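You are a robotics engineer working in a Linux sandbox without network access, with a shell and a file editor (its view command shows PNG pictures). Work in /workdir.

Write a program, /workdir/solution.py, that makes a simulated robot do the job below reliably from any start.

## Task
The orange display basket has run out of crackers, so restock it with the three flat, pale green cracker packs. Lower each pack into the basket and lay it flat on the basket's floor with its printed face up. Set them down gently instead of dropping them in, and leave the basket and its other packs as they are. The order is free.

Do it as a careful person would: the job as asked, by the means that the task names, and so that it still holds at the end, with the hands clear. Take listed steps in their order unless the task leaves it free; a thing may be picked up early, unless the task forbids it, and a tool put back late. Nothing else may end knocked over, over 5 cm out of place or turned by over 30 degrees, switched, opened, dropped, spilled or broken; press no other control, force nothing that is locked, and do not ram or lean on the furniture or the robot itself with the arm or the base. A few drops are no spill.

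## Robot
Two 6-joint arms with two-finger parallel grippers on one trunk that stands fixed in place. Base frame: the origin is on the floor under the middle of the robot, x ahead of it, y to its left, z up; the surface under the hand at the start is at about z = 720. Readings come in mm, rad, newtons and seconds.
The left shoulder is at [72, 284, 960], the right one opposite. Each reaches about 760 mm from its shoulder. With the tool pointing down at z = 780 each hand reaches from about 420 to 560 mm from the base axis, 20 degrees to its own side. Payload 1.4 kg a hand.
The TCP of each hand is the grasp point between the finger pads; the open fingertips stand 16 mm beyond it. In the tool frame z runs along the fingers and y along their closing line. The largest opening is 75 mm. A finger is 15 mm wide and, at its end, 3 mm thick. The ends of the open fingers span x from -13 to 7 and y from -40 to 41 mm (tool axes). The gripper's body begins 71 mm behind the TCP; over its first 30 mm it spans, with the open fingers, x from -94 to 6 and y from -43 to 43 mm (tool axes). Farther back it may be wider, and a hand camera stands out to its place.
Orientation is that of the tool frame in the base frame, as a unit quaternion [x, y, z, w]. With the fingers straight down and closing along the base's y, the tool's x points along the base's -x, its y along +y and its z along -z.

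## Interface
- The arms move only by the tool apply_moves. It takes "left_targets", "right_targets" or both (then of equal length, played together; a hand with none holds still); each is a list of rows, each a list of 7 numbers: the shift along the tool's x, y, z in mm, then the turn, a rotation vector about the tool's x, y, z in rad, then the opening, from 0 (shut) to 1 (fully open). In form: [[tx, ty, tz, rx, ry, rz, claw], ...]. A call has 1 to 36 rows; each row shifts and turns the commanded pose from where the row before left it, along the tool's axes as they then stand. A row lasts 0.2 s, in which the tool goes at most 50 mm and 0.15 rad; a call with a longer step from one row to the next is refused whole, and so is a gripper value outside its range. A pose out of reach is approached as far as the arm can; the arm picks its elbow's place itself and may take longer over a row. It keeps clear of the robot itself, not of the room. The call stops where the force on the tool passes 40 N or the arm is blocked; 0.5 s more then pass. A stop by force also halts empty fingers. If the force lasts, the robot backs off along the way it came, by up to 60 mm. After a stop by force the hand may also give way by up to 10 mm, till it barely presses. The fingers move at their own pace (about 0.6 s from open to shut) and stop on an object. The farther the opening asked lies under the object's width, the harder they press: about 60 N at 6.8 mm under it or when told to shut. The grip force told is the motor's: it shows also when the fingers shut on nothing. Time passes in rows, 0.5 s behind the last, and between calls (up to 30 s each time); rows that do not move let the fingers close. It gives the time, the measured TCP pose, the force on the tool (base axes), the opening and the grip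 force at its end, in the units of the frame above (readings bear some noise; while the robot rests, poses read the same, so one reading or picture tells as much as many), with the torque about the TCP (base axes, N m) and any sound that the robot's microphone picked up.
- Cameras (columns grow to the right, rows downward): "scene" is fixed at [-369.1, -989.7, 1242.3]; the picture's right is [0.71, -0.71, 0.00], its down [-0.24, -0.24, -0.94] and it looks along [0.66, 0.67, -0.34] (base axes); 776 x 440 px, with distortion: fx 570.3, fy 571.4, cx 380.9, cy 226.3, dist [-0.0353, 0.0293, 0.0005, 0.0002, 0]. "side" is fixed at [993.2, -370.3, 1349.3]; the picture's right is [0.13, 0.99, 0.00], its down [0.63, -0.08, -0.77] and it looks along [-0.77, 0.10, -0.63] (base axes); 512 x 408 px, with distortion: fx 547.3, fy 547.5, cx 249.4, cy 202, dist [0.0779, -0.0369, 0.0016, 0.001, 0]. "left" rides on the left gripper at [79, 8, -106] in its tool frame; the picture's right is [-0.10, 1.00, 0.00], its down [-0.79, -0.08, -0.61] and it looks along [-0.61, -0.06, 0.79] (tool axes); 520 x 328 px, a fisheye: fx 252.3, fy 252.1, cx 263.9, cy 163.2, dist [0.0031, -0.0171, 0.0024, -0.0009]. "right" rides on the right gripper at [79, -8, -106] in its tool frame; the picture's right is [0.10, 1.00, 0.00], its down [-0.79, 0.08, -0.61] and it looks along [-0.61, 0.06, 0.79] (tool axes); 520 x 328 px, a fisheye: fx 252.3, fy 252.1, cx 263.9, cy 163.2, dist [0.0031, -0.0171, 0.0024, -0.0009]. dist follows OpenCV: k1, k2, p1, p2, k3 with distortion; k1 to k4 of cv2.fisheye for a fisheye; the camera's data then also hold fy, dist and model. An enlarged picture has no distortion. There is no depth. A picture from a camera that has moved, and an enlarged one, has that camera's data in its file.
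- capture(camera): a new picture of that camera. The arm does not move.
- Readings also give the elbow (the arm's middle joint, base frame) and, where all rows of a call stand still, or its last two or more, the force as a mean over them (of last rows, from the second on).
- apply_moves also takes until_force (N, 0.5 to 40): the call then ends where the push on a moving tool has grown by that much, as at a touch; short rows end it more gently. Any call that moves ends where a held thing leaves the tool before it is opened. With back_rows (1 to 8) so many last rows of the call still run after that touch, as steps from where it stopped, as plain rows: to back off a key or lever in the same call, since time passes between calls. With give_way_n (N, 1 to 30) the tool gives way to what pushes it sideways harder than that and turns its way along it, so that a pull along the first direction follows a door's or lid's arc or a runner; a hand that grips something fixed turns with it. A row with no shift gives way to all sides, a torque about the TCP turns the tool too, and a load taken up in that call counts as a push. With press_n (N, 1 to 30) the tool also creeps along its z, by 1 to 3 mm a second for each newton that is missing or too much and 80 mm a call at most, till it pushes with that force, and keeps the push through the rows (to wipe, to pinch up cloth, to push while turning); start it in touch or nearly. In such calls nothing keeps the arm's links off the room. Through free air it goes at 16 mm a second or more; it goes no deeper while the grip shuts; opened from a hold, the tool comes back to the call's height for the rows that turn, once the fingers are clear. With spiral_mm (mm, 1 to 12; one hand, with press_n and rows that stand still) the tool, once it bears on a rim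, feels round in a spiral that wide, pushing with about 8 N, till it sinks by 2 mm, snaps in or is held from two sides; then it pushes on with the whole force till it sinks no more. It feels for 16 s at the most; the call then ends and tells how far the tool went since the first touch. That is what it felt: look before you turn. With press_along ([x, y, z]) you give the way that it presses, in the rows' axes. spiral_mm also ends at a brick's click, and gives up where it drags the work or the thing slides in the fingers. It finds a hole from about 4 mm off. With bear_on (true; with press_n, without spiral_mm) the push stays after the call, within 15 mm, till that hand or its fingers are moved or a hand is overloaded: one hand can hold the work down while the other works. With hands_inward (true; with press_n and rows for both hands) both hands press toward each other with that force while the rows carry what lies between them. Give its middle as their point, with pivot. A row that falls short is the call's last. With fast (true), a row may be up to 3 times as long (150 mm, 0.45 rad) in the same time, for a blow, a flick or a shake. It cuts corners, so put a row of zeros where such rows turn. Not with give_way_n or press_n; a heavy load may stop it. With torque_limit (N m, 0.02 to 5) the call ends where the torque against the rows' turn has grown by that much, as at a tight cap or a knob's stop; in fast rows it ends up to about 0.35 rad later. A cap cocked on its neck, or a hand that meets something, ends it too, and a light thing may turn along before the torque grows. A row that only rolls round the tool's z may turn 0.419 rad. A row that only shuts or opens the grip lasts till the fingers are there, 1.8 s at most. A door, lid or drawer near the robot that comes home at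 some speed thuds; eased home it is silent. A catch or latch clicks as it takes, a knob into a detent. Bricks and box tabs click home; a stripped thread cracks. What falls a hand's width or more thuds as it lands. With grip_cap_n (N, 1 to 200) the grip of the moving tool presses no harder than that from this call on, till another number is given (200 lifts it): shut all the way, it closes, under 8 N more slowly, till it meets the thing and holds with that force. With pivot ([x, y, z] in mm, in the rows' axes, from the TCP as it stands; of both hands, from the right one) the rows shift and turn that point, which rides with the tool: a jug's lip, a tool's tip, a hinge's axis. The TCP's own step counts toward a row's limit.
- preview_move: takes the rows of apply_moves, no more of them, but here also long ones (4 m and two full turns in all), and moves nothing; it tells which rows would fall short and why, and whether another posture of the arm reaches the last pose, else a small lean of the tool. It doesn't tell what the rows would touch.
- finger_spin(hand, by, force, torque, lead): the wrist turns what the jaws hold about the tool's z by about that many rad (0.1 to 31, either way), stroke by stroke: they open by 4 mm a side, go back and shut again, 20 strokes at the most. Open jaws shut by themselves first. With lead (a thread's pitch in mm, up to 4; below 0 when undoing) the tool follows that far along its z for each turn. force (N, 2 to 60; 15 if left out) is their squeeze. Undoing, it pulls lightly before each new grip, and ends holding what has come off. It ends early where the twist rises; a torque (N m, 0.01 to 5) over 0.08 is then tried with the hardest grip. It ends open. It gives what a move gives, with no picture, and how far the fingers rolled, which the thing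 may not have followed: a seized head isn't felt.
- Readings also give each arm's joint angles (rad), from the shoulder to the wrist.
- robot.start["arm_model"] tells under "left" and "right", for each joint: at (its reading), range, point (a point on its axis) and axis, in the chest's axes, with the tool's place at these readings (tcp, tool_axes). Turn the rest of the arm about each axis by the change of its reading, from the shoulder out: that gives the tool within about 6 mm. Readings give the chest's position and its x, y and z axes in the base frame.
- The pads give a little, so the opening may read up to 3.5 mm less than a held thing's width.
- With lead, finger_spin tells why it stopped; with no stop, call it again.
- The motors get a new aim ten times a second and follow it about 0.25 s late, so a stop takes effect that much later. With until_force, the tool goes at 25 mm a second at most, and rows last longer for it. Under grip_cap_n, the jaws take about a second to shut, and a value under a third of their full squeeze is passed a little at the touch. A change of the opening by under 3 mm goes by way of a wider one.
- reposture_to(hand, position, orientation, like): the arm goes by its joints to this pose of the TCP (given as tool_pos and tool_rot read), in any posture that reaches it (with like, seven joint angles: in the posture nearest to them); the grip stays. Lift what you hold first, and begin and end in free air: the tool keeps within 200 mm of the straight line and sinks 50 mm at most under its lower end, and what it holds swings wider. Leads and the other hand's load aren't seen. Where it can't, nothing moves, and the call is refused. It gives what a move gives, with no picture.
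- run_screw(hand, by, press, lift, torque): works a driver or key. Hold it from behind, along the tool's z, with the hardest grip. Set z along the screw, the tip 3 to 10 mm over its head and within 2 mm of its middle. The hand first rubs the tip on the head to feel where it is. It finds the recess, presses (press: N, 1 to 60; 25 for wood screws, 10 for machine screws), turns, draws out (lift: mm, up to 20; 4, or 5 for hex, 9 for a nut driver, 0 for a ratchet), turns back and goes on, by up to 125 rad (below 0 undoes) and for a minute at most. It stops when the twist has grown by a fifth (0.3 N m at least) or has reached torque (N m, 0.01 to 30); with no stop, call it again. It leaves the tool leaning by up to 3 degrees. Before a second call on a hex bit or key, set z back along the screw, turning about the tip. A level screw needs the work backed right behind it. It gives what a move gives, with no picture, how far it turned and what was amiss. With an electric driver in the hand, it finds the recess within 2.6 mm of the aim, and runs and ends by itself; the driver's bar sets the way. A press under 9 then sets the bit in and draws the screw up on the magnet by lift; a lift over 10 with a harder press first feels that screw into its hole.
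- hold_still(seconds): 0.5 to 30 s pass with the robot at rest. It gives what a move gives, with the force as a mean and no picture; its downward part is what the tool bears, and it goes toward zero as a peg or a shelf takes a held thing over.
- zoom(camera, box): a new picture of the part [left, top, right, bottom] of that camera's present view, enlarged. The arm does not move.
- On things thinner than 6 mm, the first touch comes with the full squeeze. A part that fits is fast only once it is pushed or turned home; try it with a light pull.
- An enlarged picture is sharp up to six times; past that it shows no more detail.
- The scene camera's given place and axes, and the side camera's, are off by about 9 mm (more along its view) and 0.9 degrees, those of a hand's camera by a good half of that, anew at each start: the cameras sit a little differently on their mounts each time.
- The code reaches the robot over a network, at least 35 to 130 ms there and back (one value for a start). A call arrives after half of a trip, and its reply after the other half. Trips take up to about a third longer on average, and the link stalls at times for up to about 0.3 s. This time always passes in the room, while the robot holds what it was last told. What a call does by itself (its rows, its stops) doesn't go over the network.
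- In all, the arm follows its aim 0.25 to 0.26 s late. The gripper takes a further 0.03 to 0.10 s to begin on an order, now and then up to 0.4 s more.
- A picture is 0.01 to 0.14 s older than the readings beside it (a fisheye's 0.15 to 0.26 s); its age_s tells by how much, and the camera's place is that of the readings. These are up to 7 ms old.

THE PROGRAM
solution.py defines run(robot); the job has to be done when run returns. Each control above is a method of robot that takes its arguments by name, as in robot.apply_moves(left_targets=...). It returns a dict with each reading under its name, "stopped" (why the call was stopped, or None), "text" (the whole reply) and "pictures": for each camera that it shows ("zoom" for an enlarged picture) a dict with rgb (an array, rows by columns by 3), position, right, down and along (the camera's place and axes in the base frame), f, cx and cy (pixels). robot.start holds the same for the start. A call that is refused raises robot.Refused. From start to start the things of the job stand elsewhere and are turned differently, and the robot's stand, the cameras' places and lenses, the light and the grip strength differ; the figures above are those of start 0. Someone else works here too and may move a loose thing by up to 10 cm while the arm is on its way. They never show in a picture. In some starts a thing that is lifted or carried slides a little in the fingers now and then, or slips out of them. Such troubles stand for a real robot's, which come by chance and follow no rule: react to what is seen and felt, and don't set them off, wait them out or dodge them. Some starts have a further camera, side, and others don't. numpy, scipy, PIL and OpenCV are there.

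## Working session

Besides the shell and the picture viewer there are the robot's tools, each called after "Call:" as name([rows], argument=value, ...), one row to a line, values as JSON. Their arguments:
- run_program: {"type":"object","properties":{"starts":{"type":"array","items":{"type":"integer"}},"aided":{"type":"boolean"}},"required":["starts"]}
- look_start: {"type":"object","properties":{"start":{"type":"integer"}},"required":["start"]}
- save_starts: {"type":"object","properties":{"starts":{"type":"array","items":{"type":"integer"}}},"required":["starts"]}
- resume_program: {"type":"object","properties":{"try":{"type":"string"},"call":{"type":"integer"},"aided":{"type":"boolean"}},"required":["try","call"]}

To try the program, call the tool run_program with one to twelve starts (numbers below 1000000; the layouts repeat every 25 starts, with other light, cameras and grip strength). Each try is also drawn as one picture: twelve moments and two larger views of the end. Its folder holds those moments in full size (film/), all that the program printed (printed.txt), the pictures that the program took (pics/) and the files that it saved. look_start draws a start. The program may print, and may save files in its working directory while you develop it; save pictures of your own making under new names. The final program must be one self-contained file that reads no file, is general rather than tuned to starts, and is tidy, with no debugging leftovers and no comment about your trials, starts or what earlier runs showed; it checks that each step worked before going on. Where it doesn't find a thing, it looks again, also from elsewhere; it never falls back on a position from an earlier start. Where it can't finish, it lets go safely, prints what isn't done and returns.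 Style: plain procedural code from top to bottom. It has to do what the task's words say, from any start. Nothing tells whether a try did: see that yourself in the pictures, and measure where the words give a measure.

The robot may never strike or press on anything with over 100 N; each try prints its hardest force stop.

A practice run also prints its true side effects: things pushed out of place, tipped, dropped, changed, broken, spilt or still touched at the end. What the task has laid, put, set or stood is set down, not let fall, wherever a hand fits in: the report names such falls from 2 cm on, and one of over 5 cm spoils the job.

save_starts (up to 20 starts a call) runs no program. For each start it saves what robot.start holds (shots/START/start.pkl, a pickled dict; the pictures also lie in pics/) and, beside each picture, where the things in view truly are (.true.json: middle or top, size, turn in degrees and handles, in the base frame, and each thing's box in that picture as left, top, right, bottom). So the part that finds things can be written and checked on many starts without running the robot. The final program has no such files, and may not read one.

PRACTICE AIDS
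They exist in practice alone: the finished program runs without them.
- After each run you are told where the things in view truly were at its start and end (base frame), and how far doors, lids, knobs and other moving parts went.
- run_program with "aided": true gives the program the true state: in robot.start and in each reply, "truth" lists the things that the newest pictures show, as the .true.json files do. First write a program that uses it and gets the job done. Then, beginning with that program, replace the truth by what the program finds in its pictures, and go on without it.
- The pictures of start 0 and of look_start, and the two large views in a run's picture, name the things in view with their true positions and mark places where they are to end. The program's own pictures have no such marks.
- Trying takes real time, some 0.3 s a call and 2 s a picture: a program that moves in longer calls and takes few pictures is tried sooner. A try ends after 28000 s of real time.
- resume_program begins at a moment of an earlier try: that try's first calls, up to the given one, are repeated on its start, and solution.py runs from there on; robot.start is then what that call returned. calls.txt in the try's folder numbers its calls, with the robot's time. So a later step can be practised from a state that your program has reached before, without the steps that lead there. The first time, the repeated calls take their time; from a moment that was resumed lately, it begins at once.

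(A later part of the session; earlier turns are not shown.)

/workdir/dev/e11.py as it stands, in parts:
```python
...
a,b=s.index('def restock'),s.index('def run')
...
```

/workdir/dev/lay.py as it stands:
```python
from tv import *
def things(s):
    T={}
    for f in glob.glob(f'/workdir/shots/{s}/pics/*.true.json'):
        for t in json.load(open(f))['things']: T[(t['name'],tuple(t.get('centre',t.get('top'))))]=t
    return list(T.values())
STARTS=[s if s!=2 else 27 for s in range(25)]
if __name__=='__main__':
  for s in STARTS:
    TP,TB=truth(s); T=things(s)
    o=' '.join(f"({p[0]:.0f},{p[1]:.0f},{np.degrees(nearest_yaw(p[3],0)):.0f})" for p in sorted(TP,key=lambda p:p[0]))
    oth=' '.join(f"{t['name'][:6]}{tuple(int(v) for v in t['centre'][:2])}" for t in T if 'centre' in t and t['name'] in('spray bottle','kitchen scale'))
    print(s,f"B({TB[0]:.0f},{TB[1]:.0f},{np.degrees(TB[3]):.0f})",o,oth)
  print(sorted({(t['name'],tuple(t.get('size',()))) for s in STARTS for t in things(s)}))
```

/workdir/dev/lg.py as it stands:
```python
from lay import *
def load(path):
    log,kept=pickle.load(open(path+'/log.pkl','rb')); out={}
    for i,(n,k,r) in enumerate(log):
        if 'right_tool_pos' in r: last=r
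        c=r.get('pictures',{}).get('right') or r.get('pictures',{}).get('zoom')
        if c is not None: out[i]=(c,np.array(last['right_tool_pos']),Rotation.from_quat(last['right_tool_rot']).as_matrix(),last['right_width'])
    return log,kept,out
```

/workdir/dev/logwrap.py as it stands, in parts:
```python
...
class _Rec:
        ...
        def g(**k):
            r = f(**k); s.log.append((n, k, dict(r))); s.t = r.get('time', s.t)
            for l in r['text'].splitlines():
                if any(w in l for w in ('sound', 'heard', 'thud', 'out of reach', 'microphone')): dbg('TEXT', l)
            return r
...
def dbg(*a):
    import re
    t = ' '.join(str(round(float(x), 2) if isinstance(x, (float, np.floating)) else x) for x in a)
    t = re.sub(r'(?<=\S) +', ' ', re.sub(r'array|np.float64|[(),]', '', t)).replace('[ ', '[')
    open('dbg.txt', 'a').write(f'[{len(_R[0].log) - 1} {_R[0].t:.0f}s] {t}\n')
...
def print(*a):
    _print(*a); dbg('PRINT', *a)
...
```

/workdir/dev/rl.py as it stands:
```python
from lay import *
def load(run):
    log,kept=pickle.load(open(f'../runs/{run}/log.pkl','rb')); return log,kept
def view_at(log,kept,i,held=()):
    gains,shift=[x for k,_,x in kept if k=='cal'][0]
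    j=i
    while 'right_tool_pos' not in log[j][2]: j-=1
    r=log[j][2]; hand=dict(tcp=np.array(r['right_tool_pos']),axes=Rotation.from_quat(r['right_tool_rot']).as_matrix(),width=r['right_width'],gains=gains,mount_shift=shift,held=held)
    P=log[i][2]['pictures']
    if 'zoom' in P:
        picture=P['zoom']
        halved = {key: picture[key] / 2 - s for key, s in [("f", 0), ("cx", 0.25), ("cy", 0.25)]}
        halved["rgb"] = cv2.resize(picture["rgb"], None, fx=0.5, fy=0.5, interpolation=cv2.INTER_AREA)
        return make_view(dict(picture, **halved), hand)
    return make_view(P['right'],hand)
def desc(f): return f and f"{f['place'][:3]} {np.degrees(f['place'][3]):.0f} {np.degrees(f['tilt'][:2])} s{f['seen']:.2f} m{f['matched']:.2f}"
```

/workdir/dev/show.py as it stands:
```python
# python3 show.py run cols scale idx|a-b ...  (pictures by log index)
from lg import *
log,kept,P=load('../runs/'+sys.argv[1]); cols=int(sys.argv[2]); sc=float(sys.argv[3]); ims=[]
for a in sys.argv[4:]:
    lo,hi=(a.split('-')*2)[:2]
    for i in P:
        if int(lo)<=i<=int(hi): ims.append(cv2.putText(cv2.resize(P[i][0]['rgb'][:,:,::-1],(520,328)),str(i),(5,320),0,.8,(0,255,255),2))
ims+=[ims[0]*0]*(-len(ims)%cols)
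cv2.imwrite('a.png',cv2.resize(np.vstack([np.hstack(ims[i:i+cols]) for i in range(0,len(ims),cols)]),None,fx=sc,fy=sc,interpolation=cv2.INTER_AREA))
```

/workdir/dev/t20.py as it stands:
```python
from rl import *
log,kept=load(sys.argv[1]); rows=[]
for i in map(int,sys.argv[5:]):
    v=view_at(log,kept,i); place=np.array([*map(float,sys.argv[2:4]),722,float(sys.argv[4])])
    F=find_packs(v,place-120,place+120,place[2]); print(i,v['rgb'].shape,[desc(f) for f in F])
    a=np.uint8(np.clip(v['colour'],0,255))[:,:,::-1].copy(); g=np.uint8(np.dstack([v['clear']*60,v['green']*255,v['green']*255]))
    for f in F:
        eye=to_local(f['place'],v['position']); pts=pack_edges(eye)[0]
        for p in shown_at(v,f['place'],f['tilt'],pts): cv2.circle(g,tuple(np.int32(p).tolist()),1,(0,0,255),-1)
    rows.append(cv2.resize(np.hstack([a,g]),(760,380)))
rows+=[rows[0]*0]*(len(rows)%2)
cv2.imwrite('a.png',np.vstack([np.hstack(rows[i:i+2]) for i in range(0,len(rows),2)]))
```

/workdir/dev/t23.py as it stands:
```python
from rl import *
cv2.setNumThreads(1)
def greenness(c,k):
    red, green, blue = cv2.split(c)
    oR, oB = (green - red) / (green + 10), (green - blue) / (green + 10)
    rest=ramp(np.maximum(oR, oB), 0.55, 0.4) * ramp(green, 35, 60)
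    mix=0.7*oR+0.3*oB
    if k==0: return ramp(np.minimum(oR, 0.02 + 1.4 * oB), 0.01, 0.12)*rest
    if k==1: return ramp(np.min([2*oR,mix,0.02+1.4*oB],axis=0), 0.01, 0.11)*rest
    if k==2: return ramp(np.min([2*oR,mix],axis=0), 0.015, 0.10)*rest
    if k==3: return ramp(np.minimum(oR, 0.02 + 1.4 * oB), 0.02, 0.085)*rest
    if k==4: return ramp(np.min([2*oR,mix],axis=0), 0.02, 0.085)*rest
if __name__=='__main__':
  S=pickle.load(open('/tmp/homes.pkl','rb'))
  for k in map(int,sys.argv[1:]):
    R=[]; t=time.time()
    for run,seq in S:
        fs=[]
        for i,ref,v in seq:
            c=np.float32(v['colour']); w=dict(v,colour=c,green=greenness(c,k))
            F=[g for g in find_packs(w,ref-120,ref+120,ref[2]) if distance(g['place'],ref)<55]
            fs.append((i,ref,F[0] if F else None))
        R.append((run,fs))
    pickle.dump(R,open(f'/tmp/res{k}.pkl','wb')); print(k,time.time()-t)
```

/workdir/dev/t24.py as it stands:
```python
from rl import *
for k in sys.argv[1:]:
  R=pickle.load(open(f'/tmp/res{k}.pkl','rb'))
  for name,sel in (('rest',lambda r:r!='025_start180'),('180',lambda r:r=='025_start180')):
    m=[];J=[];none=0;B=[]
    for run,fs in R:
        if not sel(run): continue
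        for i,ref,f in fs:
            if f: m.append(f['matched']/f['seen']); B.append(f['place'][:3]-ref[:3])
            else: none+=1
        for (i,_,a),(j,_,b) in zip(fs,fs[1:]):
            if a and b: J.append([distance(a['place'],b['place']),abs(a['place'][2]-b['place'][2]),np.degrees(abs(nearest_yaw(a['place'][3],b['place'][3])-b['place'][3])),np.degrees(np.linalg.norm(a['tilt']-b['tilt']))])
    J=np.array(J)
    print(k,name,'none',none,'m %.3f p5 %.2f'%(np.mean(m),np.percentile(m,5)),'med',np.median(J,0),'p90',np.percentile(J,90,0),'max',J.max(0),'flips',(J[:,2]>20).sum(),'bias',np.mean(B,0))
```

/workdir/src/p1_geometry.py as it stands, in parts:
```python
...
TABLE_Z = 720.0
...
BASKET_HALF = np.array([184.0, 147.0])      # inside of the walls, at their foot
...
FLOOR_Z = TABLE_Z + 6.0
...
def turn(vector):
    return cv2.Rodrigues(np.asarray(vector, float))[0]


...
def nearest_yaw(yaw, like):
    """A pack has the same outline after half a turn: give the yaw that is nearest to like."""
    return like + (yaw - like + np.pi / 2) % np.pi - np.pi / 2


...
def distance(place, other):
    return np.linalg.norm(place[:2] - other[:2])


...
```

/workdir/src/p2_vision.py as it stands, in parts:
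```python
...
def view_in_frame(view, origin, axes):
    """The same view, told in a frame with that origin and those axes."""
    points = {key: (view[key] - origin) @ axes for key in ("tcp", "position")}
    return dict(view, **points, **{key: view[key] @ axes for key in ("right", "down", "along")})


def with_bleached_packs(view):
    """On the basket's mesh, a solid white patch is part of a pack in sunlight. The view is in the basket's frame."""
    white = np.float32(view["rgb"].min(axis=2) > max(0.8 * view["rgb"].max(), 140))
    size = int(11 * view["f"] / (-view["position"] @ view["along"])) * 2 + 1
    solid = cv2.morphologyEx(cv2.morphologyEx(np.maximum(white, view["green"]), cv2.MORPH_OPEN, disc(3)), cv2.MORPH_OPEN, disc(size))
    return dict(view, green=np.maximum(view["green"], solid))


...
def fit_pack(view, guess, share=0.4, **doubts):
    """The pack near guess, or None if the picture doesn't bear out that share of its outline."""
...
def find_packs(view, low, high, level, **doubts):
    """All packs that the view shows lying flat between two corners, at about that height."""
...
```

```bash
cd /workdir/dev && cat > t25.py <<'E'
from t23 import *
S=pickle.load(open('/tmp/homes.pkl','rb'))
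for k in map(int,sys.argv[1:]):
    R=[]; t=time.time()
    for run,seq in S:
        fs=[]; tilt=np.zeros(3)
        for i,ref,v in seq:
            c=np.float32(v['colour']); w=dict(v,colour=c,green=greenness(c,k))
            w=view_in_frame(w,w['tcp']-turn(tilt)@w['tcp'],turn(tilt))
            F=[g for g in find_packs(w,ref-120,ref+120,ref[2]) if distance(g['place'],ref)<55]
            if F: F[0]['tilt']+=tilt; tilt=F[0]['tilt']
            fs.append((i,ref,F[0] if F else None))
        R.append((run,fs))
    pickle.dump(R,open(f'/tmp/res{k}c.pkl','wb')); print(k,time.time()-t)
E
export OMP_NUM_THREADS=1 OPENBLAS_NUM_THREADS=1; (python3 t25.py 0 & python3 t25.py 2; wait); python3 t24.py 0c 2c; cat > t26.py <<'E'
from rl import *
R=pickle.load(open(f'/tmp/res{sys.argv[1]}.pkl','rb'))
for run,fs in R:
    bad=any(a and b and distance(a['place'],b['place'])>9 for (i,_,a),(j,_,b) in zip(fs,fs[1:]))
    if run=='025_start180' and fs[0][0]>186 or bad: print(run,fs[0][0],' | '.join(str(desc(f)) for _,_,f in fs))
E
python3 t26.py 2c
```

```text
2 54.361127614974976
0 54.683678150177
0c rest none 0 m 0.986 p5 0.94 med [1.5 0.4 0.1 0.4] p90 [3.6 1.6 0.4 1. ] max [40.   8.1 87.3  7.8] flips 3 bias [-0. -0. -0.]
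0c 180 none 1 m 0.897 p5 0.82 med [10.3  2.2  1.8  3.2] p90 [17.   4.7  5.4  5.1] max [17.3  6.6 84.5  6.6] flips 1 bias [-2.2 -1.7  0.4]
2c rest none 0 m 0.988 p5 0.95 med [1.4 0.5 0.1 0.4] p90 [3.5 1.4 0.3 0.9] max [39.8  9.4 86.6  7.6] flips 2 bias [-0.7 -0.3  0.9]
2c 180 none 0 m 0.934 p5 0.85 med [3.2 1.2 0.2 0.8] p90 [14.   2.2  1.7  1.2] max [18.3  6.2 85.1  5.6] flips 1 bias [-9.7 -1.4  1.9]
020_start13 113 [ 438.2 -336.7  717.4] 89 [ 3.8 -0. ] s1.00 m0.83 | [ 438.1 -325.5  717.4] 89 [-0.7  0.1] s1.00 m0.87 | [ 438.3 -324.4  716.6] 90 [-1.7 -0.2] s1.00 m0.68
020_start13 171 [ 439.8 -338.2  716.7] 89 [4.3 0. ] s1.00 m0.81 | [ 439.3 -325.6  717.4] 89 [-0.6  0.1] s1.00 m0.85 | [ 439.2 -324.   716.8] 89 [-1.5 -0.2] s1.00 m0.68
020_start13 229 [ 439.1 -338.4  717.2] 89 [4.2 0. ] s1.00 m0.82 | [ 439.1 -324.5  717.7] 89 [-1.   0.2] s1.00 m0.93 | [ 438.4 -324.   716.6] 89 [-1.8 -0.1] s1.00 m0.68
020_start13 288 [ 438.2 -337.5  717.5] 89 [ 4. -0.] s1.00 m0.81 | [ 437.9 -324.7  717.2] 89 [-1.   0.2] s1.00 m0.90 | [ 438.  -324.3  716.9] 89 [-1.7 -0.2] s1.00 m0.69
020_start19 171 [ 456.2 -375.8  721.8] 31 [-1.8 -1.1] s1.00 m1.00 | [ 422.  -355.5  721.9] 28 [-2.2 -1.6] s1.00 m1.00
020_start19 278 [542.3 -19.3 726.4] 90 [ 0.  -1.7] s1.00 m1.00 | [530.2 -21.  718.8] 90 [-0.2 -0.8] s1.00 m1.00 | [538.  -16.  726.4] 90 [-0.2 -2.1] s0.81 m0.72
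020_start27 241 [ 419.8 -341.6  719.6] 129 [-0.9  1.1] s1.00 m0.96 | [ 418.3 -343.7  719.2] 129 [-0.5  1.4] s1.00 m0.93 | [ 436.6 -339.6  713.4] 42 [-0.7  9.1] s1.00 m0.90
024_start161 100 [ 442.  -378.3  722.6] 19 [-2.  -6.8] s1.00 m0.97 | [ 444.9 -375.2  727.3] 19 [-2.2 -7. ] s1.00 m0.94 | [ 441.9 -356.4  717.8] 106 [ -4.2 -11.5] s0.97 m0.89
025_start179 36 [ 456.7 -462.1  724.3] -1 [ 0.8 -1.3] s1.00 m1.00 | [ 467.8 -486.2  724.3] -2 [-0.2 -1.8] s0.93 m0.93 | [ 481.2 -520.8  723.7] 174 [-0.6 -2.1] s0.86 m0.86
025_start180 210 [ 677.9 -304.9  727.8] 79 [-0.2 -5.4] s1.00 m0.91
025_start180 220 [ 681.  -305.9  727.5] 80 [ 1.1 -5.5] s1.00 m0.95 | [ 699.3 -307.4  721.3] 175 [ 5.4 -1.9] s0.93 m0.85
025_start180 247 [ 682.2 -308.9  727.9] 80 [ 1.1 -5.2] s1.00 m0.96 | [ 684.  -306.3  726. ] 80 [ 1.9 -5.7] s1.00 m0.92 | [ 687.2 -305.9  724.1] 80 [ 2.5 -6.8] s0.88 m0.81
025_start180 264 [ 680.6 -307.5  728.1] 80 [ 0.5 -5.8] s1.00 m0.97
025_start180 274 [ 680.3 -305.3  728.8] 80 [ 1.2 -5.4] s1.00 m0.92 | [ 680.1 -302.6  729.7] 80 [ 0.9 -5.9] s1.00 m0.91 | [ 681.8 -300.   730.4] 79 [ 1.5 -6.4] s0.92 m0.76
025_start180 291 [ 683.  -307.   726.8] 80 [ 0.7 -5.5] s1.00 m0.94 | [ 690.4 -300.3  728.2] 80 [ 1.5 -5.2] s0.93 m0.83
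025_start180 304 [ 681.9 -306.7  731.1] 81 [ 1.3 -4.7] s1.00 m0.91
025_start180 314 [ 677.1 -303.6  727.8] 79 [ 0.1 -5.4] s1.00 m0.91
025_start180 353 [ 680.2 -306.7  727.7] 80 [ 0.9 -5.7] s1.00 m0.93 | [ 679.6 -302.9  730.1] 80 [ 1.1 -6. ] s1.00 m0.89
025_start180 366 [ 679.3 -304.7  729.4] 80 [ 1.1 -5.6] s1.00 m0.92
025_start180 376 [ 679.7 -306.5  729.1] 80 [ 0.8 -5.6] s1.00 m0.94
025_start180 386 [ 677.7 -304.7  728.9] 79 [-0.3 -5.1] s1.00 m0.92
025_start180 396 [ 685.9 -306.5  725.6] 81 [ 1.4 -5.2] s1.00 m0.95
025_start180 406 [ 682.2 -308.2  730.7] 80 [ 1.2 -5. ] s1.00 m0.91
025_start180 416 [ 677.5 -304.   728.3] 79 [-0.1 -5.2] s1.00 m0.92 | [ 677.4 -299.8  729.2] 79 [ 0.7 -5.6] s1.00 m0.82 | [ 692.  -294.   727.3] 77 [ 0.5 -5.5] s0.83 m0.72
025_start190 36 [ 511.8 -383.5  717.3] 10 [ 0.7 -1. ] s1.00 m1.00 | [ 531.5 -360.2  715.1] 9 [ 0.7 -1.4] s0.97 m0.97
```

```bash
cd /workdir/dev && cat > t25.py <<'E'
from t23 import *
S=pickle.load(open('/tmp/homes.pkl','rb'))
k=2; chain=int(sys.argv[1])
R=[]; t=time.time()
for run,seq in S:
    fs=[]; tilt=np.zeros(3); place=seq[0][1]
    for i,ref,v in seq:
        c=np.float32(v['colour']); w=dict(v,colour=c,green=greenness(c,k))
        w=view_in_frame(w,w['tcp']-turn(tilt)@w['tcp'],turn(tilt))
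        F=[g for g in find_packs(w,place-120,place+120,place[2]) if distance(g['place'],place)<55]
        f=F[0] if F else None
        e=fit_pack(w,place) if fs else None
        if e and (not f or e['matched']>f['matched']-0.1*(abs(nearest_yaw(f['place'][3],place[3])-place[3])>1)): f=e
        if f: f['tilt']+=tilt; tilt=f['tilt']*chain; place=f['place']
        fs.append((i,ref,f))
    R.append((run,fs))
pickle.dump(R,open(f'/tmp/res{k}e{chain}.pkl','wb')); print(k,time.time()-t)
E
export OMP_NUM_THREADS=1 OPENBLAS_NUM_THREADS=1; (python3 t25.py 0 & python3 t25.py 1; wait); python3 t24.py 2e0 2e1; python3 t26.py 2e0 | grep '|'
```

```text
2 63.97972893714905
2 64.24398040771484
2e0 rest none 0 m 0.988 p5 0.95 med [1.3 0.5 0.1 0.3] p90 [3.3 1.3 0.3 0.8] max [39.5  7.5  4.2  5.8] flips 0 bias [-0.7 -0.4  0.9]
2e0 180 none 0 m 0.935 p5 0.86 med [2.6 1.3 0.1 0.6] p90 [7.3 3.4 0.6 1.1] max [10.3  3.8  1.2  1.3] flips 0 bias [-10.5  -1.4   2.7]
2e1 rest none 0 m 0.988 p5 0.95 med [1.4 0.4 0.1 0.4] p90 [3.3 1.2 0.3 0.9] max [39.8  7.4  4.2  5.2] flips 0 bias [-0.7 -0.4  0.9]
2e1 180 none 0 m 0.934 p5 0.86 med [3.1 1.1 0.1 0.7] p90 [8.6 2.4 0.8 1.1] max [16.6  2.5  2.   1.4] flips 0 bias [-10.2  -1.2   2.2]
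020_start13 113 [ 438.2 -336.7  717.4] 89 [ 3.8 -0. ] s1.00 m0.83 | [ 438.2 -324.5  717.5] 89 [-1.3  0.2] s1.00 m0.91 | [ 438.3 -324.8  716.7] 90 [-1.4 -0.2] s1.00 m0.68
020_start13 171 [ 439.8 -338.2  716.7] 89 [4.3 0. ] s1.00 m0.81 | [ 439.4 -324.3  717.5] 89 [-1.5  0.2] s1.00 m0.91 | [ 439.2 -324.4  716.9] 89 [-1.1 -0.2] s1.00 m0.69
020_start13 229 [ 439.1 -338.4  717.2] 89 [4.2 0. ] s1.00 m0.82 | [ 439.2 -323.7  717.6] 89 [-1.5  0.3] s1.00 m0.92 | [ 438.4 -324.6  716.7] 89 [-1.3 -0.1] s1.00 m0.68
020_start13 288 [ 438.2 -337.5  717.5] 89 [ 4. -0.] s1.00 m0.81 | [ 438.  -323.9  717.2] 89 [-1.6  0.2] s1.00 m0.91 | [ 437.9 -324.9  717. ] 89 [-1.2 -0.2] s1.00 m0.70
020_start19 171 [ 456.2 -375.8  721.8] 31 [-1.8 -1.1] s1.00 m1.00 | [ 422.1 -355.8  721.6] 28 [-1.9 -1.5] s1.00 m1.00
020_start19 278 [542.3 -19.3 726.4] 90 [ 0.  -1.7] s1.00 m1.00 | [530.5 -21.  718.8] 90 [-0.3 -0.6] s1.00 m1.00 | [538.  -15.9 726.2] 90 [-0.2 -1.9] s0.81 m0.72
025_start179 36 [ 456.7 -462.1  724.3] -1 [ 0.8 -1.3] s1.00 m1.00 | [ 467.8 -486.1  724.3] -2 [-0.3 -1.8] s0.93 m0.93 | [ 481.2 -520.9  723.9] 174 [-0.4 -2. ] s0.86 m0.86
025_start180 220 [ 681.  -305.9  727.5] 80 [ 1.1 -5.5] s1.00 m0.95 | [ 682.2 -302.2  731.1] 80 [ 0.7 -5.1] s0.93 m0.84
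025_start180 247 [ 682.2 -308.9  727.9] 80 [ 1.1 -5.2] s1.00 m0.96 | [ 683.7 -306.3  727.6] 80 [ 1.6 -5.1] s1.00 m0.91 | [ 685.8 -306.   726.8] 80 [ 1.8 -5.4] s0.88 m0.77
025_start180 274 [ 680.3 -305.3  728.8] 80 [ 1.2 -5.4] s1.00 m0.92 | [ 679.7 -303.2  730.9] 80 [ 0.7 -5.4] s1.00 m0.92 | [ 680.4 -301.   732. ] 80 [ 1.4 -5.4] s0.91 m0.76
025_start180 291 [ 683.  -307.   726.8] 80 [ 0.7 -5.5] s1.00 m0.94 | [ 689.5 -301.   729.7] 80 [ 1.3 -4.7] s0.92 m0.84
025_start180 353 [ 680.2 -306.7  727.7] 80 [ 0.9 -5.7] s1.00 m0.93 | [ 678.9 -303.4  731.5] 80 [ 0.8 -5.3] s1.00 m0.91
025_start180 416 [ 677.5 -304.   728.3] 79 [-0.1 -5.2] s1.00 m0.92 | [ 677.2 -300.3  730.2] 79 [ 0.6 -5.2] s1.00 m0.84 | [ 687.1 -297.3  730.6] 78 [ 0.2 -4.1] s0.85 m0.77
025_start190 36 [ 511.8 -383.5  717.3] 10 [ 0.7 -1. ] s1.00 m1.00 | [ 531.5 -360.1  715.3] 9 [ 0.6 -1.3] s0.97 m0.97
```

```bash
cd /workdir/dev && cat > t27.py <<'E'
from t23 import *
n=0; M={0:[],2:[]}
for f in sorted(glob.glob('../runs/0*/dbg.txt')):
    run=f.split('/')[-2]
    if int(run[:3])<17: continue
    log,kept=load(run)
    if not any(k=='cal' for k,_,_ in kept): continue
    V=[]
    if sys.argv[1]=='floor':
        V=[(i,x) for k,i,x in kept if k=='floorview']
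    else:
        for i in range(8,len(log)-1):
            if log[i][0]=='capture' and log[i+1][0]=='zoom':
                v=view_at(log,kept,i)
                if v['tcp'][1]<-350: V+=[(i,v),(i+1,view_at(log,kept,i+1))]
        V=V[:2]+V[4:14]
    for i,v in V:
        F={}; n+=1
        for k in (0,2):
            w=dict(v,green=greenness(v['colour'],k))
            if sys.argv[1]=='floor': F[k]=find_packs(with_bleached_packs(w), -BASKET_HALF, BASKET_HALF, FLOOR_Z - TABLE_Z, height_doubt=4, tilt_doubt=0.01)
            else: F[k]=find_packs(w,(150, -800), (820, 300), TABLE_Z)
        for a,b in ((0,2),(2,0)):
            for g in F[a]:
                if all(distance(g['place'],h['place'])>25 for h in F[b]): print(run,i,'only',a,desc(g),flush=True)
                else: M[a].append(g['matched'])
print(n,[(len(m),np.mean(m).round(3)) for m in M.values()])
E
export OMP_NUM_THREADS=1 OPENBLAS_NUM_THREADS=1; (python3 t27.py floor > /tmp/f.txt 2>&1 & python3 t27.py table > /tmp/t.txt 2>&1; wait); cat /tmp/f.txt /tmp/t.txt
```

```text
017_start5 167 only 2 [119.   43.3   5.8] 90 [-0.  0.] s0.69 m0.69
017_start8 82 only 2 [129.2  73.3   4.4] -1 [-0.2  0.1] s0.44 m0.44
017_start8 149 only 2 [129.   73.1   4.5] -1 [-0.2  0.1] s0.43 m0.42
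017_start8 245 only 2 [128.8  72.9   4.6] -1 [-0.2  0.1] s0.41 m0.41
020_start10 88 only 2 [124.3  20.5   4.6] -0 [-0.   0.3] s0.43 m0.43
020_start13 158 only 2 [ 96.8 -76.9   4.5] -0 [0.  0.1] s0.53 m0.45
020_start13 216 only 2 [ 99.2 -77.2   3.7] -0 [0.  0.3] s0.54 m0.47
020_start13 341 only 2 [ 98.5 -76.4   3.8] -0 [0.  0.3] s0.54 m0.46
020_start13 436 only 2 [ 98.2 -76.4   4. ] -0 [0.  0.3] s0.57 m0.49
020_start27 325 only 2 [ 94.7 -74.6  -0.3] 91 [0.2 0.9] s0.59 m0.57
021_start121 84 only 2 [25.9 86.5  6.4] -1 [-0.1 -0.3] s0.65 m0.63
021_start121 184 only 2 [25.5 85.5  7.3] -1 [ 0.  -0.4] s0.61 m0.61
021_start121 277 only 2 [24.9 85.6  7.1] -1 [-0.  -0.4] s0.67 m0.67
021_start13 82 only 2 [121.6  63.2   2.2] 1 [-0.2  0.2] s0.54 m0.52
021_start13 150 only 2 [121.9  63.6   1.8] 1 [-0.3  0.3] s0.56 m0.54
021_start18 286 only 2 [114.1  52.6   3.1] 89 [-0.2  0.1] s0.50 m0.48
022_start123 281 only 2 [ 81.2 -52.9   5.6] 0 [0. 0.] s0.41 m0.41
024_start161 185 only 2 [ 8.9 16.1  4.6] -2 [-0.1 -0.1] s0.47 m0.47
025_start167 91 only 2 [110.8  60.2   4.8] 88 [-0.   0.1] s0.50 m0.48
025_start169 203 only 2 [127.   32.1   6. ] 0 [ 0. -0.] s0.41 m0.40
025_start186 128 only 2 [100.2  13.7   5.9] -2 [-0.  0.] s0.42 m0.40
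634 [(868, np.float64(0.886)), (868, np.float64(0.894))]
017_start1 134 only 0 [ 605.4 -495.2  717. ] 5 [-2.3 10.6] s0.86 m0.67
017_start1 134 only 2 [ 526.2 -509.8  718.6] 96 [-0.7  1.3] s0.64 m0.64
017_start14 180 only 0 [533.1  43.2 717.9] 86 [-5.2  1.8] s1.00 m0.72
017_start14 180 only 2 [493.8 -36.9 718.2] 91 [1.1 0.7] s1.00 m0.80
017_start14 210 only 0 [535.1  38.  718.1] 86 [-4.7  2.4] s1.00 m0.68
017_start14 210 only 2 [499.8 -17.6 719.5] 89 [-1.   0.3] s1.00 m0.66
017_start6 188 only 0 [ 549.2 -381.2  719.9] 6 [ 0.2 -1.9] s1.00 m0.91
017_start6 188 only 2 [ 603.3 -380.4  728.5] 7 [0.9 4.4] s1.00 m0.99
017_start7 178 only 0 [549.7  48.4 714.8] 89 [-3.9  8.9] s1.00 m0.78
017_start7 178 only 2 [491.  -25.3 717.7] 95 [-0.1  3.5] s1.00 m0.64
017_start9 22 only 2 [ 223.5 -445.9  721. ] 51 [ 0.  -0.1] s0.46 m0.42
017_start9 157 only 2 [ 222.  -428.4  721.4] 141 [-0.1 -0.1] s0.45 m0.42
017_start9 187 only 2 [ 224.9 -447.4  721.1] 51 [ 0.1 -0. ] s0.45 m0.42
020_start10 22 only 2 [ 219.7 -409.9  718.5] 138 [-0.4 -0.7] s0.47 m0.46
020_start10 160 only 0 [574.8   2.  718.8] 77 [-2.   0.7] s1.00 m0.94
020_start10 160 only 2 [559.4 -20.9 719.5] 78 [-0.5  0.2] s1.00 m0.92
020_start10 160 only 2 [645.9 -66.6 719.6] 167 [-0.9 -0. ] s0.46 m0.46
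020_start10 161 only 2 [ 221.  -410.8  721.3] 138 [-0.2 -0.3] s0.47 m0.45
020_start10 195 only 0 [572.8  -1.9 718.9] 77 [-1.8  0.7] s1.00 m0.98
020_start10 195 only 2 [557.1 -25.1 719.7] 78 [-0.2 -0. ] s1.00 m0.94
020_start10 196 only 2 [ 223.9 -409.8  721.5] 138 [-0.3 -0.3] s0.48 m0.47
020_start12 136 only 0 [533.6  -7.4 718. ] 82 [-4.3  2.9] s1.00 m0.81
020_start12 136 only 2 [518.7 -55.4 715.8] 85 [0.4 4. ] s1.00 m0.98
020_start12 206 only 0 [535.8  -8.  717.7] 82 [-4.5  2.9] s1.00 m0.89
020_start12 206 only 2 [520.7 -61.3 715.6] 85 [0.9 4.4] s1.00 m0.99
020_start13 105 only 0 [ 525.1 -130.2  716.5] 172 [-5.1  1.7] s0.90 m0.61
020_start13 105 only 2 [ 566.2 -103.7  715.5] 79 [-6.7  3.7] s0.87 m0.63
020_start16 189 only 0 [647.2 -28.7 719.3] -1 [-2.5  0.8] s0.49 m0.48
020_start19 21 only 0 [ 496.  -509.4  720.1] 96 [-1.7 -0.5] s0.66 m0.66
020_start19 21 only 2 [ 574.4 -492.6  718. ] 4 [-3.1  9.8] s0.98 m0.72
020_start19 92 only 0 [ 496.8 -509.4  719.8] 95 [-1.8 -0.3] s0.66 m0.66
020_start19 92 only 2 [ 574.2 -492.8  718.5] 3 [-3.2  9.9] s0.98 m0.71
020_start20 111 only 0 [ 520.7 -104.7  717.3] 86 [-1.7  3.1] s1.00 m0.71
020_start20 111 only 2 [589.2  -8.4 714.1] -2 [-6.   7.5] s1.00 m0.88
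020_start27 38 only 2 [ 669.5 -348.7  719.1] 84 [-1.3  0.7] s0.52 m0.52
021_start114 216 only 2 [426.5  -5.4 718.1] 86 [-1.7  1.7] s1.00 m0.62
021_start121 119 only 0 [601.3  48.9 717.3] 2 [-4.4  0.2] s1.00 m0.95
021_start121 119 only 2 [588.6  26.4 717.4] 3 [-3.1 -0. ] s1.00 m0.95
021_start123 102 only 0 [ 715.5 -401.   720.9] 94 [-0.5 -3.3] s1.00 m0.91
021_start123 102 only 2 [ 849.7 -405.3  717.7] 93 [0.4 5.8] s1.00 m0.76
021_start13 187 only 2 [614.5  51.3 717.6] 77 [-7.   2.3] s1.00 m0.73
021_start15 116 only 2 [361.9 -36.  720. ] 97 [ 0.1 -0.3] s0.41 m0.41
021_start15 146 only 0 [420.1  68.4 712.5] 97 [-6.5  5.1] s1.00 m0.93
021_start15 146 only 2 [422.4   6.7 712.8] 99 [-1.5  9. ] s1.00 m0.83
021_start15 146 only 2 [ 510.8 -312.2  718.4] 14 [-0.1  1.4] s0.57 m0.57
021_start15 147 only 2 [ 505.  -312.5  717.9] 14 [0.  0.5] s0.56 m0.56
021_start15 150 only 2 [362.2 -35.7 720. ] 97 [ 0.1 -0.2] s0.41 m0.41
021_start19 21 only 0 [ 575.8 -494.2  716.8] 4 [-2.8  9.9] s0.91 m0.73
021_start19 21 only 2 [ 494.3 -509.1  720.2] 96 [-1.8 -0.6] s0.64 m0.64
021_start19 93 only 0 [ 575.2 -492.   718.2] 4 [-3.3 10. ] s0.94 m0.76
021_start19 93 only 2 [ 495.7 -507.6  719.9] 96 [-2.1 -0.5] s0.65 m0.65
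021_start23 22 only 2 [ 228.1 -440.3  721. ] 48 [-0.  -0.2] s0.48 m0.42
021_start23 105 only 0 [665.7   3.2 717.3] 5 [-2.5  2.1] s0.86 m0.82
021_start23 105 only 2 [633.9 -24.5 718. ] 3 [-1.8 -0.5] s0.83 m0.77
021_start23 187 only 0 [648.4  -2.2 717.5] 2 [-3.8 -1. ] s0.82 m0.73
021_start23 187 only 2 [632.1  26.6 721.2] 87 [-7.6 -4.2] s0.91 m0.81
021_start23 199 only 0 [639.4 -12.4 718.1] 1 [-3.5 -1.7] s0.75 m0.72
021_start23 199 only 2 [619.8 -33.7 718.9] 0 [-2.5 -2.9] s0.73 m0.72
022_start114 159 only 0 [529.1  28.8 718.5] 86 [-4.2  0.7] s1.00 m0.94
022_start114 159 only 2 [519.3  -2.  719. ] 87 [-1.7  1.5] s1.00 m0.86
022_start114 189 only 0 [528.2  35.  718.6] 86 [-4.6  0.4] s1.00 m0.93
022_start114 189 only 2 [517.7 -21.7 717. ] 90 [1.  3.3] s1.00 m0.99
022_start23 22 only 2 [ 227.6 -422.5  721.4] 139 [-0.2 -0.3] s0.48 m0.44
022_start23 158 only 0 [645.5 -16.3 717.6] 1 [-3.3 -1.1] s0.76 m0.72
022_start23 158 only 2 [620.5 -38.6 718.6] 0 [-2.5 -3. ] s0.73 m0.72
022_start23 189 only 0 [643.2 -25.1 718.2] 1 [-2.6 -0.8] s0.70 m0.68
022_start23 189 only 2 [625.2 -42.7 718.9] -0 [-1.8 -1.9] s0.70 m0.68
023_start114 106 only 2 [ 483.1 -318.2  722. ] 31 [-0.  -0.5] s0.64 m0.64
023_start114 127 only 0 [518.3  32.5 719.1] 85 [-4.8 -0.3] s1.00 m0.72
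023_start114 127 only 2 [502.4 -35.2 718.2] 90 [1.7 2.2] s1.00 m0.74
023_start114 127 only 2 [ 481.6 -319.4  723.2] 31 [ 0.1 -0.5] s0.64 m0.64
023_start121 160 only 2 [ 234.6 -430.2  720.2] 46 [-0.1 -0.1] s0.48 m0.41
023_start121 228 only 0 [626.2  49.7 717.2] 5 [-2.7  4.7] s1.00 m0.93
023_start121 228 only 2 [614.1  27.7 717.4] 6 [-1.3  4.6] s1.00 m0.93
023_start15 55 only 2 [ 643.7 -300.2  718.4] 13 [-0.4  1.2] s0.53 m0.53
023_start15 56 only 2 [ 637.2 -301.9  718.9] 12 [-0.3  0.3] s0.47 m0.47
023_start15 129 only 0 [493.7 -31.5 716.1] 4 [-7.5  0.4] s1.00 m0.65
023_start15 129 only 2 [547.3 -28.1 714.3] 10 [-5.5  7.1] s1.00 m0.90
024_start148 22 only 2 [ 225.2 -422.7  720.4] 139 [-0.1 -0.4] s0.47 m0.45
024_start148 162 only 2 [ 223.7 -422.5  718.7] 139 [-0.1 -0.7] s0.46 m0.45
024_start148 190 only 0 [539.9 -19.7 719.4] 88 [-6.8 -2. ] s1.00 m0.84
024_start148 190 only 2 [524.8 -86.8 719.5] 93 [1.  1.4] s1.00 m0.91
024_start148 262 only 2 [ 224.5 -422.9  721.5] 139 [-0.2 -0.2] s0.48 m0.45
025_start164 132 only 0 [505.1  25.6 719.4] 88 [-4.3 -0.4] s1.00 m0.92
025_start164 132 only 2 [495.6 -37.2 717.1] 92 [2.  2.7] s1.00 m0.96
025_start169 116 only 0 [677.3 -33.9 717.1] 2 [-5.2  2.5] s0.72 m0.66
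025_start169 116 only 2 [634.5 -59.7 717.9] -1 [-5.2 -1.6] s0.68 m0.67
025_start169 117 only 0 [ 572.2 -497.1  714.6] 3 [-2.3  8.7] s0.70 m0.60
025_start169 117 only 2 [ 492.4 -508.6  720.9] 96 [-2.  -1.3] s0.60 m0.59
025_start173 113 only 0 [632.5 -11.1 719.7] -1 [-1.7 -1.6] s0.78 m0.51
025_start173 113 only 2 [611.4 -33.9 720.3] -3 [-0.7 -3.2] s0.72 m0.51
025_start173 187 only 0 [676.8  35.2 717.3] 5 [-2.9  2.1] s0.91 m0.83
025_start173 187 only 2 [632.1  50.1 722. ] 86 [-7.5 -4.8] s0.95 m0.86
025_start173 218 only 0 [672.9  29.1 717.3] 4 [-2.8  1.6] s0.84 m0.82
025_start173 218 only 2 [659.3   6.6 717.7] 6 [-1.3  1.7] s0.83 m0.77
025_start179 115 only 2 [ 636.5 -409.7  720.7] 0 [ 1.  -0.7] s0.57 m0.42
025_start179 220 only 0 [539.3 -33.3 718.1] 80 [-1.   1.2] s1.00 m0.85
025_start179 220 only 2 [600.8  35.  715.3] 172 [-2.7  5.9] s1.00 m0.88
025_start190 22 only 2 [ 654.3 -373.6  719.3] 10 [0.4 0.6] s0.62 m0.62
025_start190 228 only 0 [406.3  56.1 714.6] 96 [-5.5  2.3] s1.00 m0.94
025_start190 228 only 2 [410.9  -9.7 713.8] 100 [0.1 6.6] s1.00 m0.96
454 [(860, np.float64(0.912)), (860, np.float64(0.917))]
```

```bash
cd /workdir/dev && python3 lay.py | head -25; python3 t20.py 024_start148 225 -422 2.4 22 162; cp a.png b.png; python3 t20.py 017_start9 225 -440 2.4 22 157; python3 -c "
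import cv2,numpy as np; cv2.imwrite('a.png',np.vstack([cv2.imread('a.png'),cv2.imread('b.png')]))"
```

```text
0 B(449,-70,-90) (351,-384,83) (446,-463,-87) (558,-369,-11) 
1 B(507,-106,179) (415,-424,-6) (535,-396,-7) (589,-504,-82) 
27 B(450,-118,0) (401,-409,-52) (518,-392,85) (677,-366,80) 
3 B(407,-57,178) (347,-379,74) (461,-364,-17) (480,-506,-71) 
4 B(521,-103,171) (450,-456,-1) (560,-390,-90) (659,-407,-10) 
5 B(449,-70,-90) (362,-484,-2) (476,-375,89) (606,-375,84) 
6 B(470,-81,4) (410,-463,-44) (549,-415,79) (655,-381,6) 
7 B(528,-81,-174) (448,-363,0) (524,-514,-14) (676,-361,21) 
8 B(413,-99,-3) (342,-442,73) (471,-374,-83) (635,-367,75) 
9 B(499,-70,-90) (397,-431,-9) (544,-486,-1) (554,-377,-21) 
10 B(474,-99,-9) (411,-419,12) (510,-390,-90) (635,-387,65) 
11 B(549,-70,-90) (449,-371,21) (560,-390,-90) (659,-377,66) 
12 B(526,-98,177) (403,-505,-66) (540,-384,-73) (655,-395,-82) 
13 B(413,-84,-6) (353,-436,42) (460,-390,-90) (631,-396,64) 
14 B(535,-78,177) (440,-369,30) (455,-516,-69) (708,-364,-72) 
15 B(501,-92,-174) (511,-384,8) (561,-505,46) (662,-380,9) 
16 B(489,-109,1) (406,-477,1) (483,-361,26) (634,-397,9) 
17 B(449,-70,-90) (349,-437,6) (469,-366,75) (523,-508,-47) 
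18 B(449,-70,-90) (356,-446,13) (492,-396,-79) (654,-375,60) 
19 B(494,-100,1) (358,-519,-78) (453,-375,32) (496,-495,-83) 
20 B(472,-78,-4) (400,-439,9) (558,-508,-11) (603,-367,74) 
21 B(529,-111,6) (453,-512,-79) (602,-383,36) (622,-496,10) 
22 B(449,-70,-90) (360,-390,-90) (465,-405,-36) (587,-376,84) 
23 B(474,-111,2) (407,-477,68) (516,-487,70) (707,-399,-87) 
24 B(519,-73,179) (402,-483,0) (514,-494,-85) (680,-394,-52) 
22 (260, 260, 3) []
162 (260, 260, 3) []
22 (260, 260, 3) []
157 (260, 260, 3) []
```

View /workdir/dev/a.png

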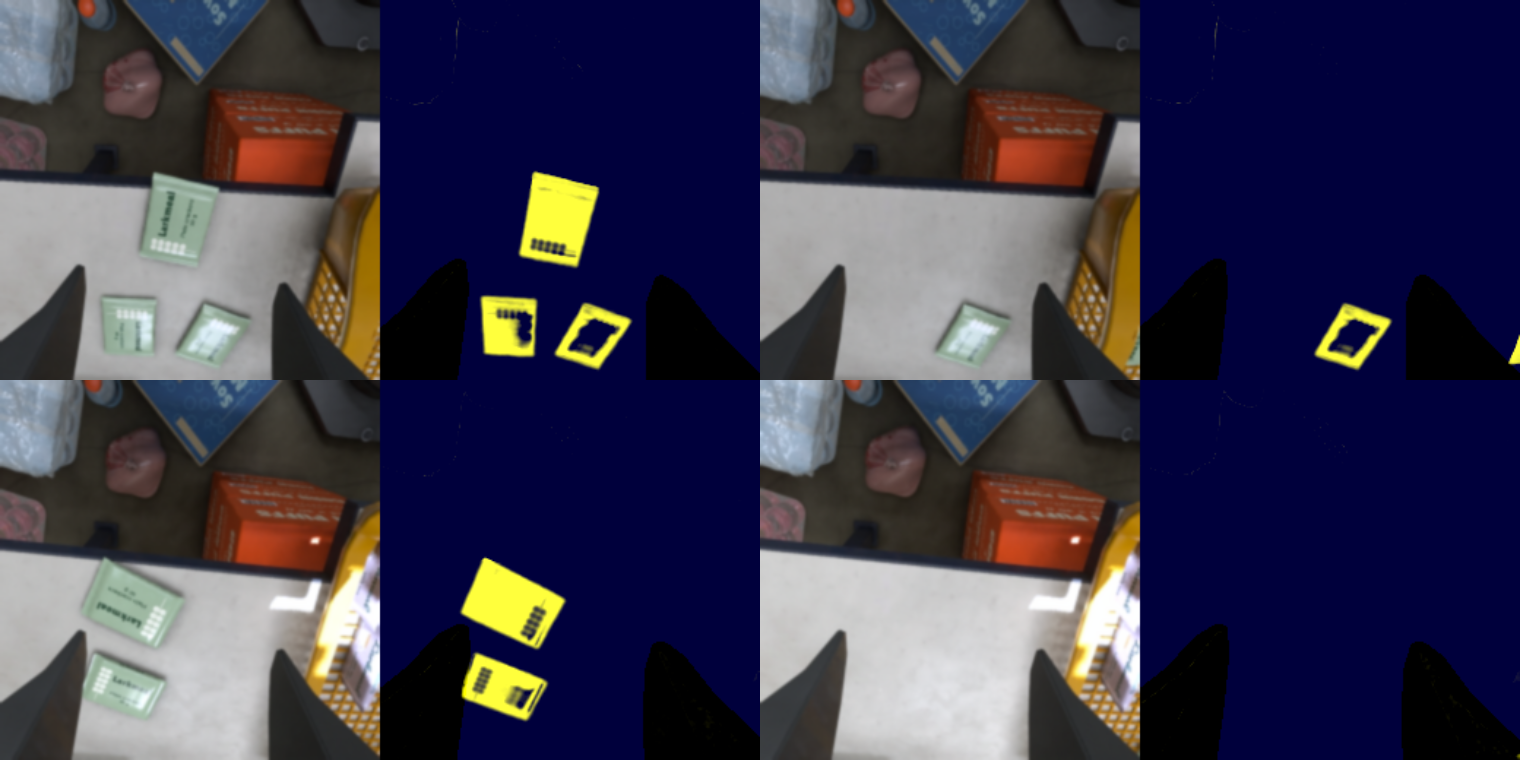

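```bash
cd /workdir/dev && python3 t2.py 025_start180 411-460 | cut -c1-220; python3 show.py 025_start180 4 0.7 416-460; cat ../runs/025_start180/printed.txt | head -20
```

```text
{'base': array([  59.7, -300.1,  960.1]), 'offset': np.float64(19.986820000000005), 'lengths': array([264.1, 252.2,  74. ]), 'wrist': array([ -44. ,   -0. , -166.3]), 'range': array([[-2.6,  3. ],
       [-1.5,  2.1],
       [ 0. ,  3.1],
       [-1.5,  1.4],
       [ 0. ,  3.1],
       [-2.1,  2.1]]), 'tried': [], 'zeros': array([ 1.6,  0.2, -0.2])} [ 90.   13.7 -13.7]
412 13 [ 545.8 -434.9  935. ] [-0.4  0.8  4.9] [-22.9  39.1  66.   53.4  55.3 -55.2] [ 0.2 -0.6 -0.3  0.5  0.4  0. ] [-5.8  2.7 -1.4]
413 3 [ 563.4 -421.7  903.6] [ 2.1 -0.4  9. ] [-20.6  42.3  67.8  46.8  56.2 -52.6] [-0.1 -0.4 -1.   0.9 -0.4 -0.5] [-0.3 -0.9  1.8]
414 4 [ 581.5 -403.8  868.2] [2.5 0.1 8.7] [-17.9  46.2  69.3  39.8  57.3 -49.7] [-0.1 -0.5 -1.   1.  -0.5 -0.4] [ 3.1 -2.8  2.5]
415 4 [ 601.6 -387.6  837.1] [-2.5  0.2  5.5] [-15.4  51.6  67.1  35.3  58.3 -47.1] [-0.1 -0.8  0.2  1.  -0.5 -0.6] [-6.7  1.8 -0.4]
417 3 [ 607.3 -363.6  815.6] [-1.2 -2.3 -5.5] [-13.1  49.1  79.5  18.3  58.1 -43.7] [-0.3  0.9 -0.7  0.9 -0.2 -0.4] [ 5.8 -2.7 -1.1]
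418 3 [ 620.1 -349.6  805.1] [ 0.2 -7.3 10. ] [-11.2  52.1  76.6  17.2  59.1 -41.8] [-0.8 -1.2  0.1  0.8 -0.2 -0.7] [-5.8 -0.3  2.8]
420 3 [ 623.2 -337.   784.9] [ 9.8 -8.5 23.4] [ -9.9  54.6  77.2  13.7  59.4 -40.2] [-0.9 -2.1 -0.4 -0.7 -0.3  0.4] [-4.3 -1.4  5.5]
421 3 [ 626.8 -325.   751.2] [2.7 2.2 6.6] [ -8.4  58.9  77.4   8.4  60.2 -38.9] [ 0.1 -0.6 -0.2  0.1 -0.3  0.2] [0.5 0.  0.4]
423 9 [ 626.8 -325.   935. ] [-12.4   1.3 -36.9] [ -8.4  44.9  59.4  40.4  60.2 -38.9] [ 0.4  3.   0.7  2.4  1.8 -1.1] [-1.4  2.4 -7.6]
424 14 [ 320. -440.  985.] [ 4.1  2.6 -0.5] [-24.7  13.8  88.   78.2  90.  -24.7] [ 0.7  0.8 -0.9  0.4 -0.1  0. ] [ 3.2 -2.7  1.6]
427 6 [ 430. -440.  970.] [-1.8 -1.2  2.1] [-19.8  30.   68.   74.   87.1 -19.6] [-0.1 -0.5  0.2  0.1  0.2 -0.3] [-4.1 -0.1 -0.5]
431 9 [ 230. -420.  975.] [ 4.   0.1 -0.4] [-27.5  -1.1 108.1  78.1  92.6 -27.4] [ 0.4  0.7 -0.7 -0.1 -0.2  0.4] [ 3.2 -0.7  0.5]
434 9 [ 330. -560.  970.] [1.3 1.3 2.4] [-43.2  27.8  71.5  75.1  89.1  -8.8] [ 0.3 -0.6  0.2 -0.2  0.2 -0.2] [-3.2  4.3 -2.9]
438 14 [ 605.2 -376.3  935. ] [ 2.8 -1.4 13.1] [-8.5 58.4 28.8 67.3 86.3 -7.6] [-0.  -2.4  2.  -1.8  0.2  0.2] [-13.7   1.8  -3.7]
440 5 [ 536.9 -384.9  935. ] [ -1.2  -0.5 -11.3] [-11.   21.9  95.1  23.1  86.   -4.8] [-0.1  2.  -1.4  1.8 -0.2 -0.7] [ 9.7 -1.9  1.2]
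441 4 [ 569.5 -386.9  909. ] [ 5.3 -2.6 10.9] [-10.5  30.3  88.8  20.9  86.3  -4.4] [-0.2 -0.4 -1.2  0.3 -0.4 -0.6] [3.7 0.1 2. ]
442 4 [ 584.7 -386.7  860.9] [-0.5 -1.2  6.7] [-10.1  37.   89.6  13.4  86.5  -4.1] [-0.3 -0.9 -0.1  0.8 -0.5 -0.7] [-5.4  0.   1.3]
443 3 [ 612.3 -389.9  839.1] [-1.1 -3.2 22.5] [-9.9 44.8 81.4 13.8 86.7 -4. ] [-0.3 -2.6 -0.3  2.1  0.1 -0.7] [-7.7  0.3  6.4]
445 5 [ 612.3 -389.9  935. ] [ -1.4  -0.2 -10.5] [-9.9 39.4 68.3 32.4 86.7 -4. ] [-0.   0.9  0.5 -0.2  0.1 -0.5] [-2.7 -1.  -3.3]
446 13 [ 320. -440.  985.] [ 2.8  1.4 -1.3] [-24.7  13.8  88.   78.2  90.  -24.7] [ 0.2  0.6 -0.5  0.1 -0.3  0.2] [ 4.4 -0.7  2.2]
449 6 [ 430. -440.  970.] [-1.9 -1.4  1.9] [-19.8  30.   68.   74.   87.1 -19.6] [-0.2 -0.5  0.2  0.1  0.2 -0.4] [-1.5  0.3 -0.2]
452 9 [ 230. -420.  975.] [2.7 0.4 1.2] [-27.5  -1.1 108.1  78.1  92.6 -27.4] [ 0.3  0.6 -0.8  0.5 -0.2  0.1] [ 4.3 -1.   0.8]
455 9 [ 330. -560.  970.] [2.1 0.7 3.1] [-43.2  27.8  71.5  75.1  89.1  -8.8] [ 0.4 -0.1 -0.7  0.4  0.4 -0.3] [-4.5  5.2 -2.2]
458 12 [ 530. -380.  945.] [-0.8 -0.2  4.7] [-10.   38.7  60.5  61.   86.6  -9.4] [ 0.1 -0.9  0.5 -0.2  0.4  0.4] [-10.    1.9  -4.3]

Not done: 1 of the packs can't be found.
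```

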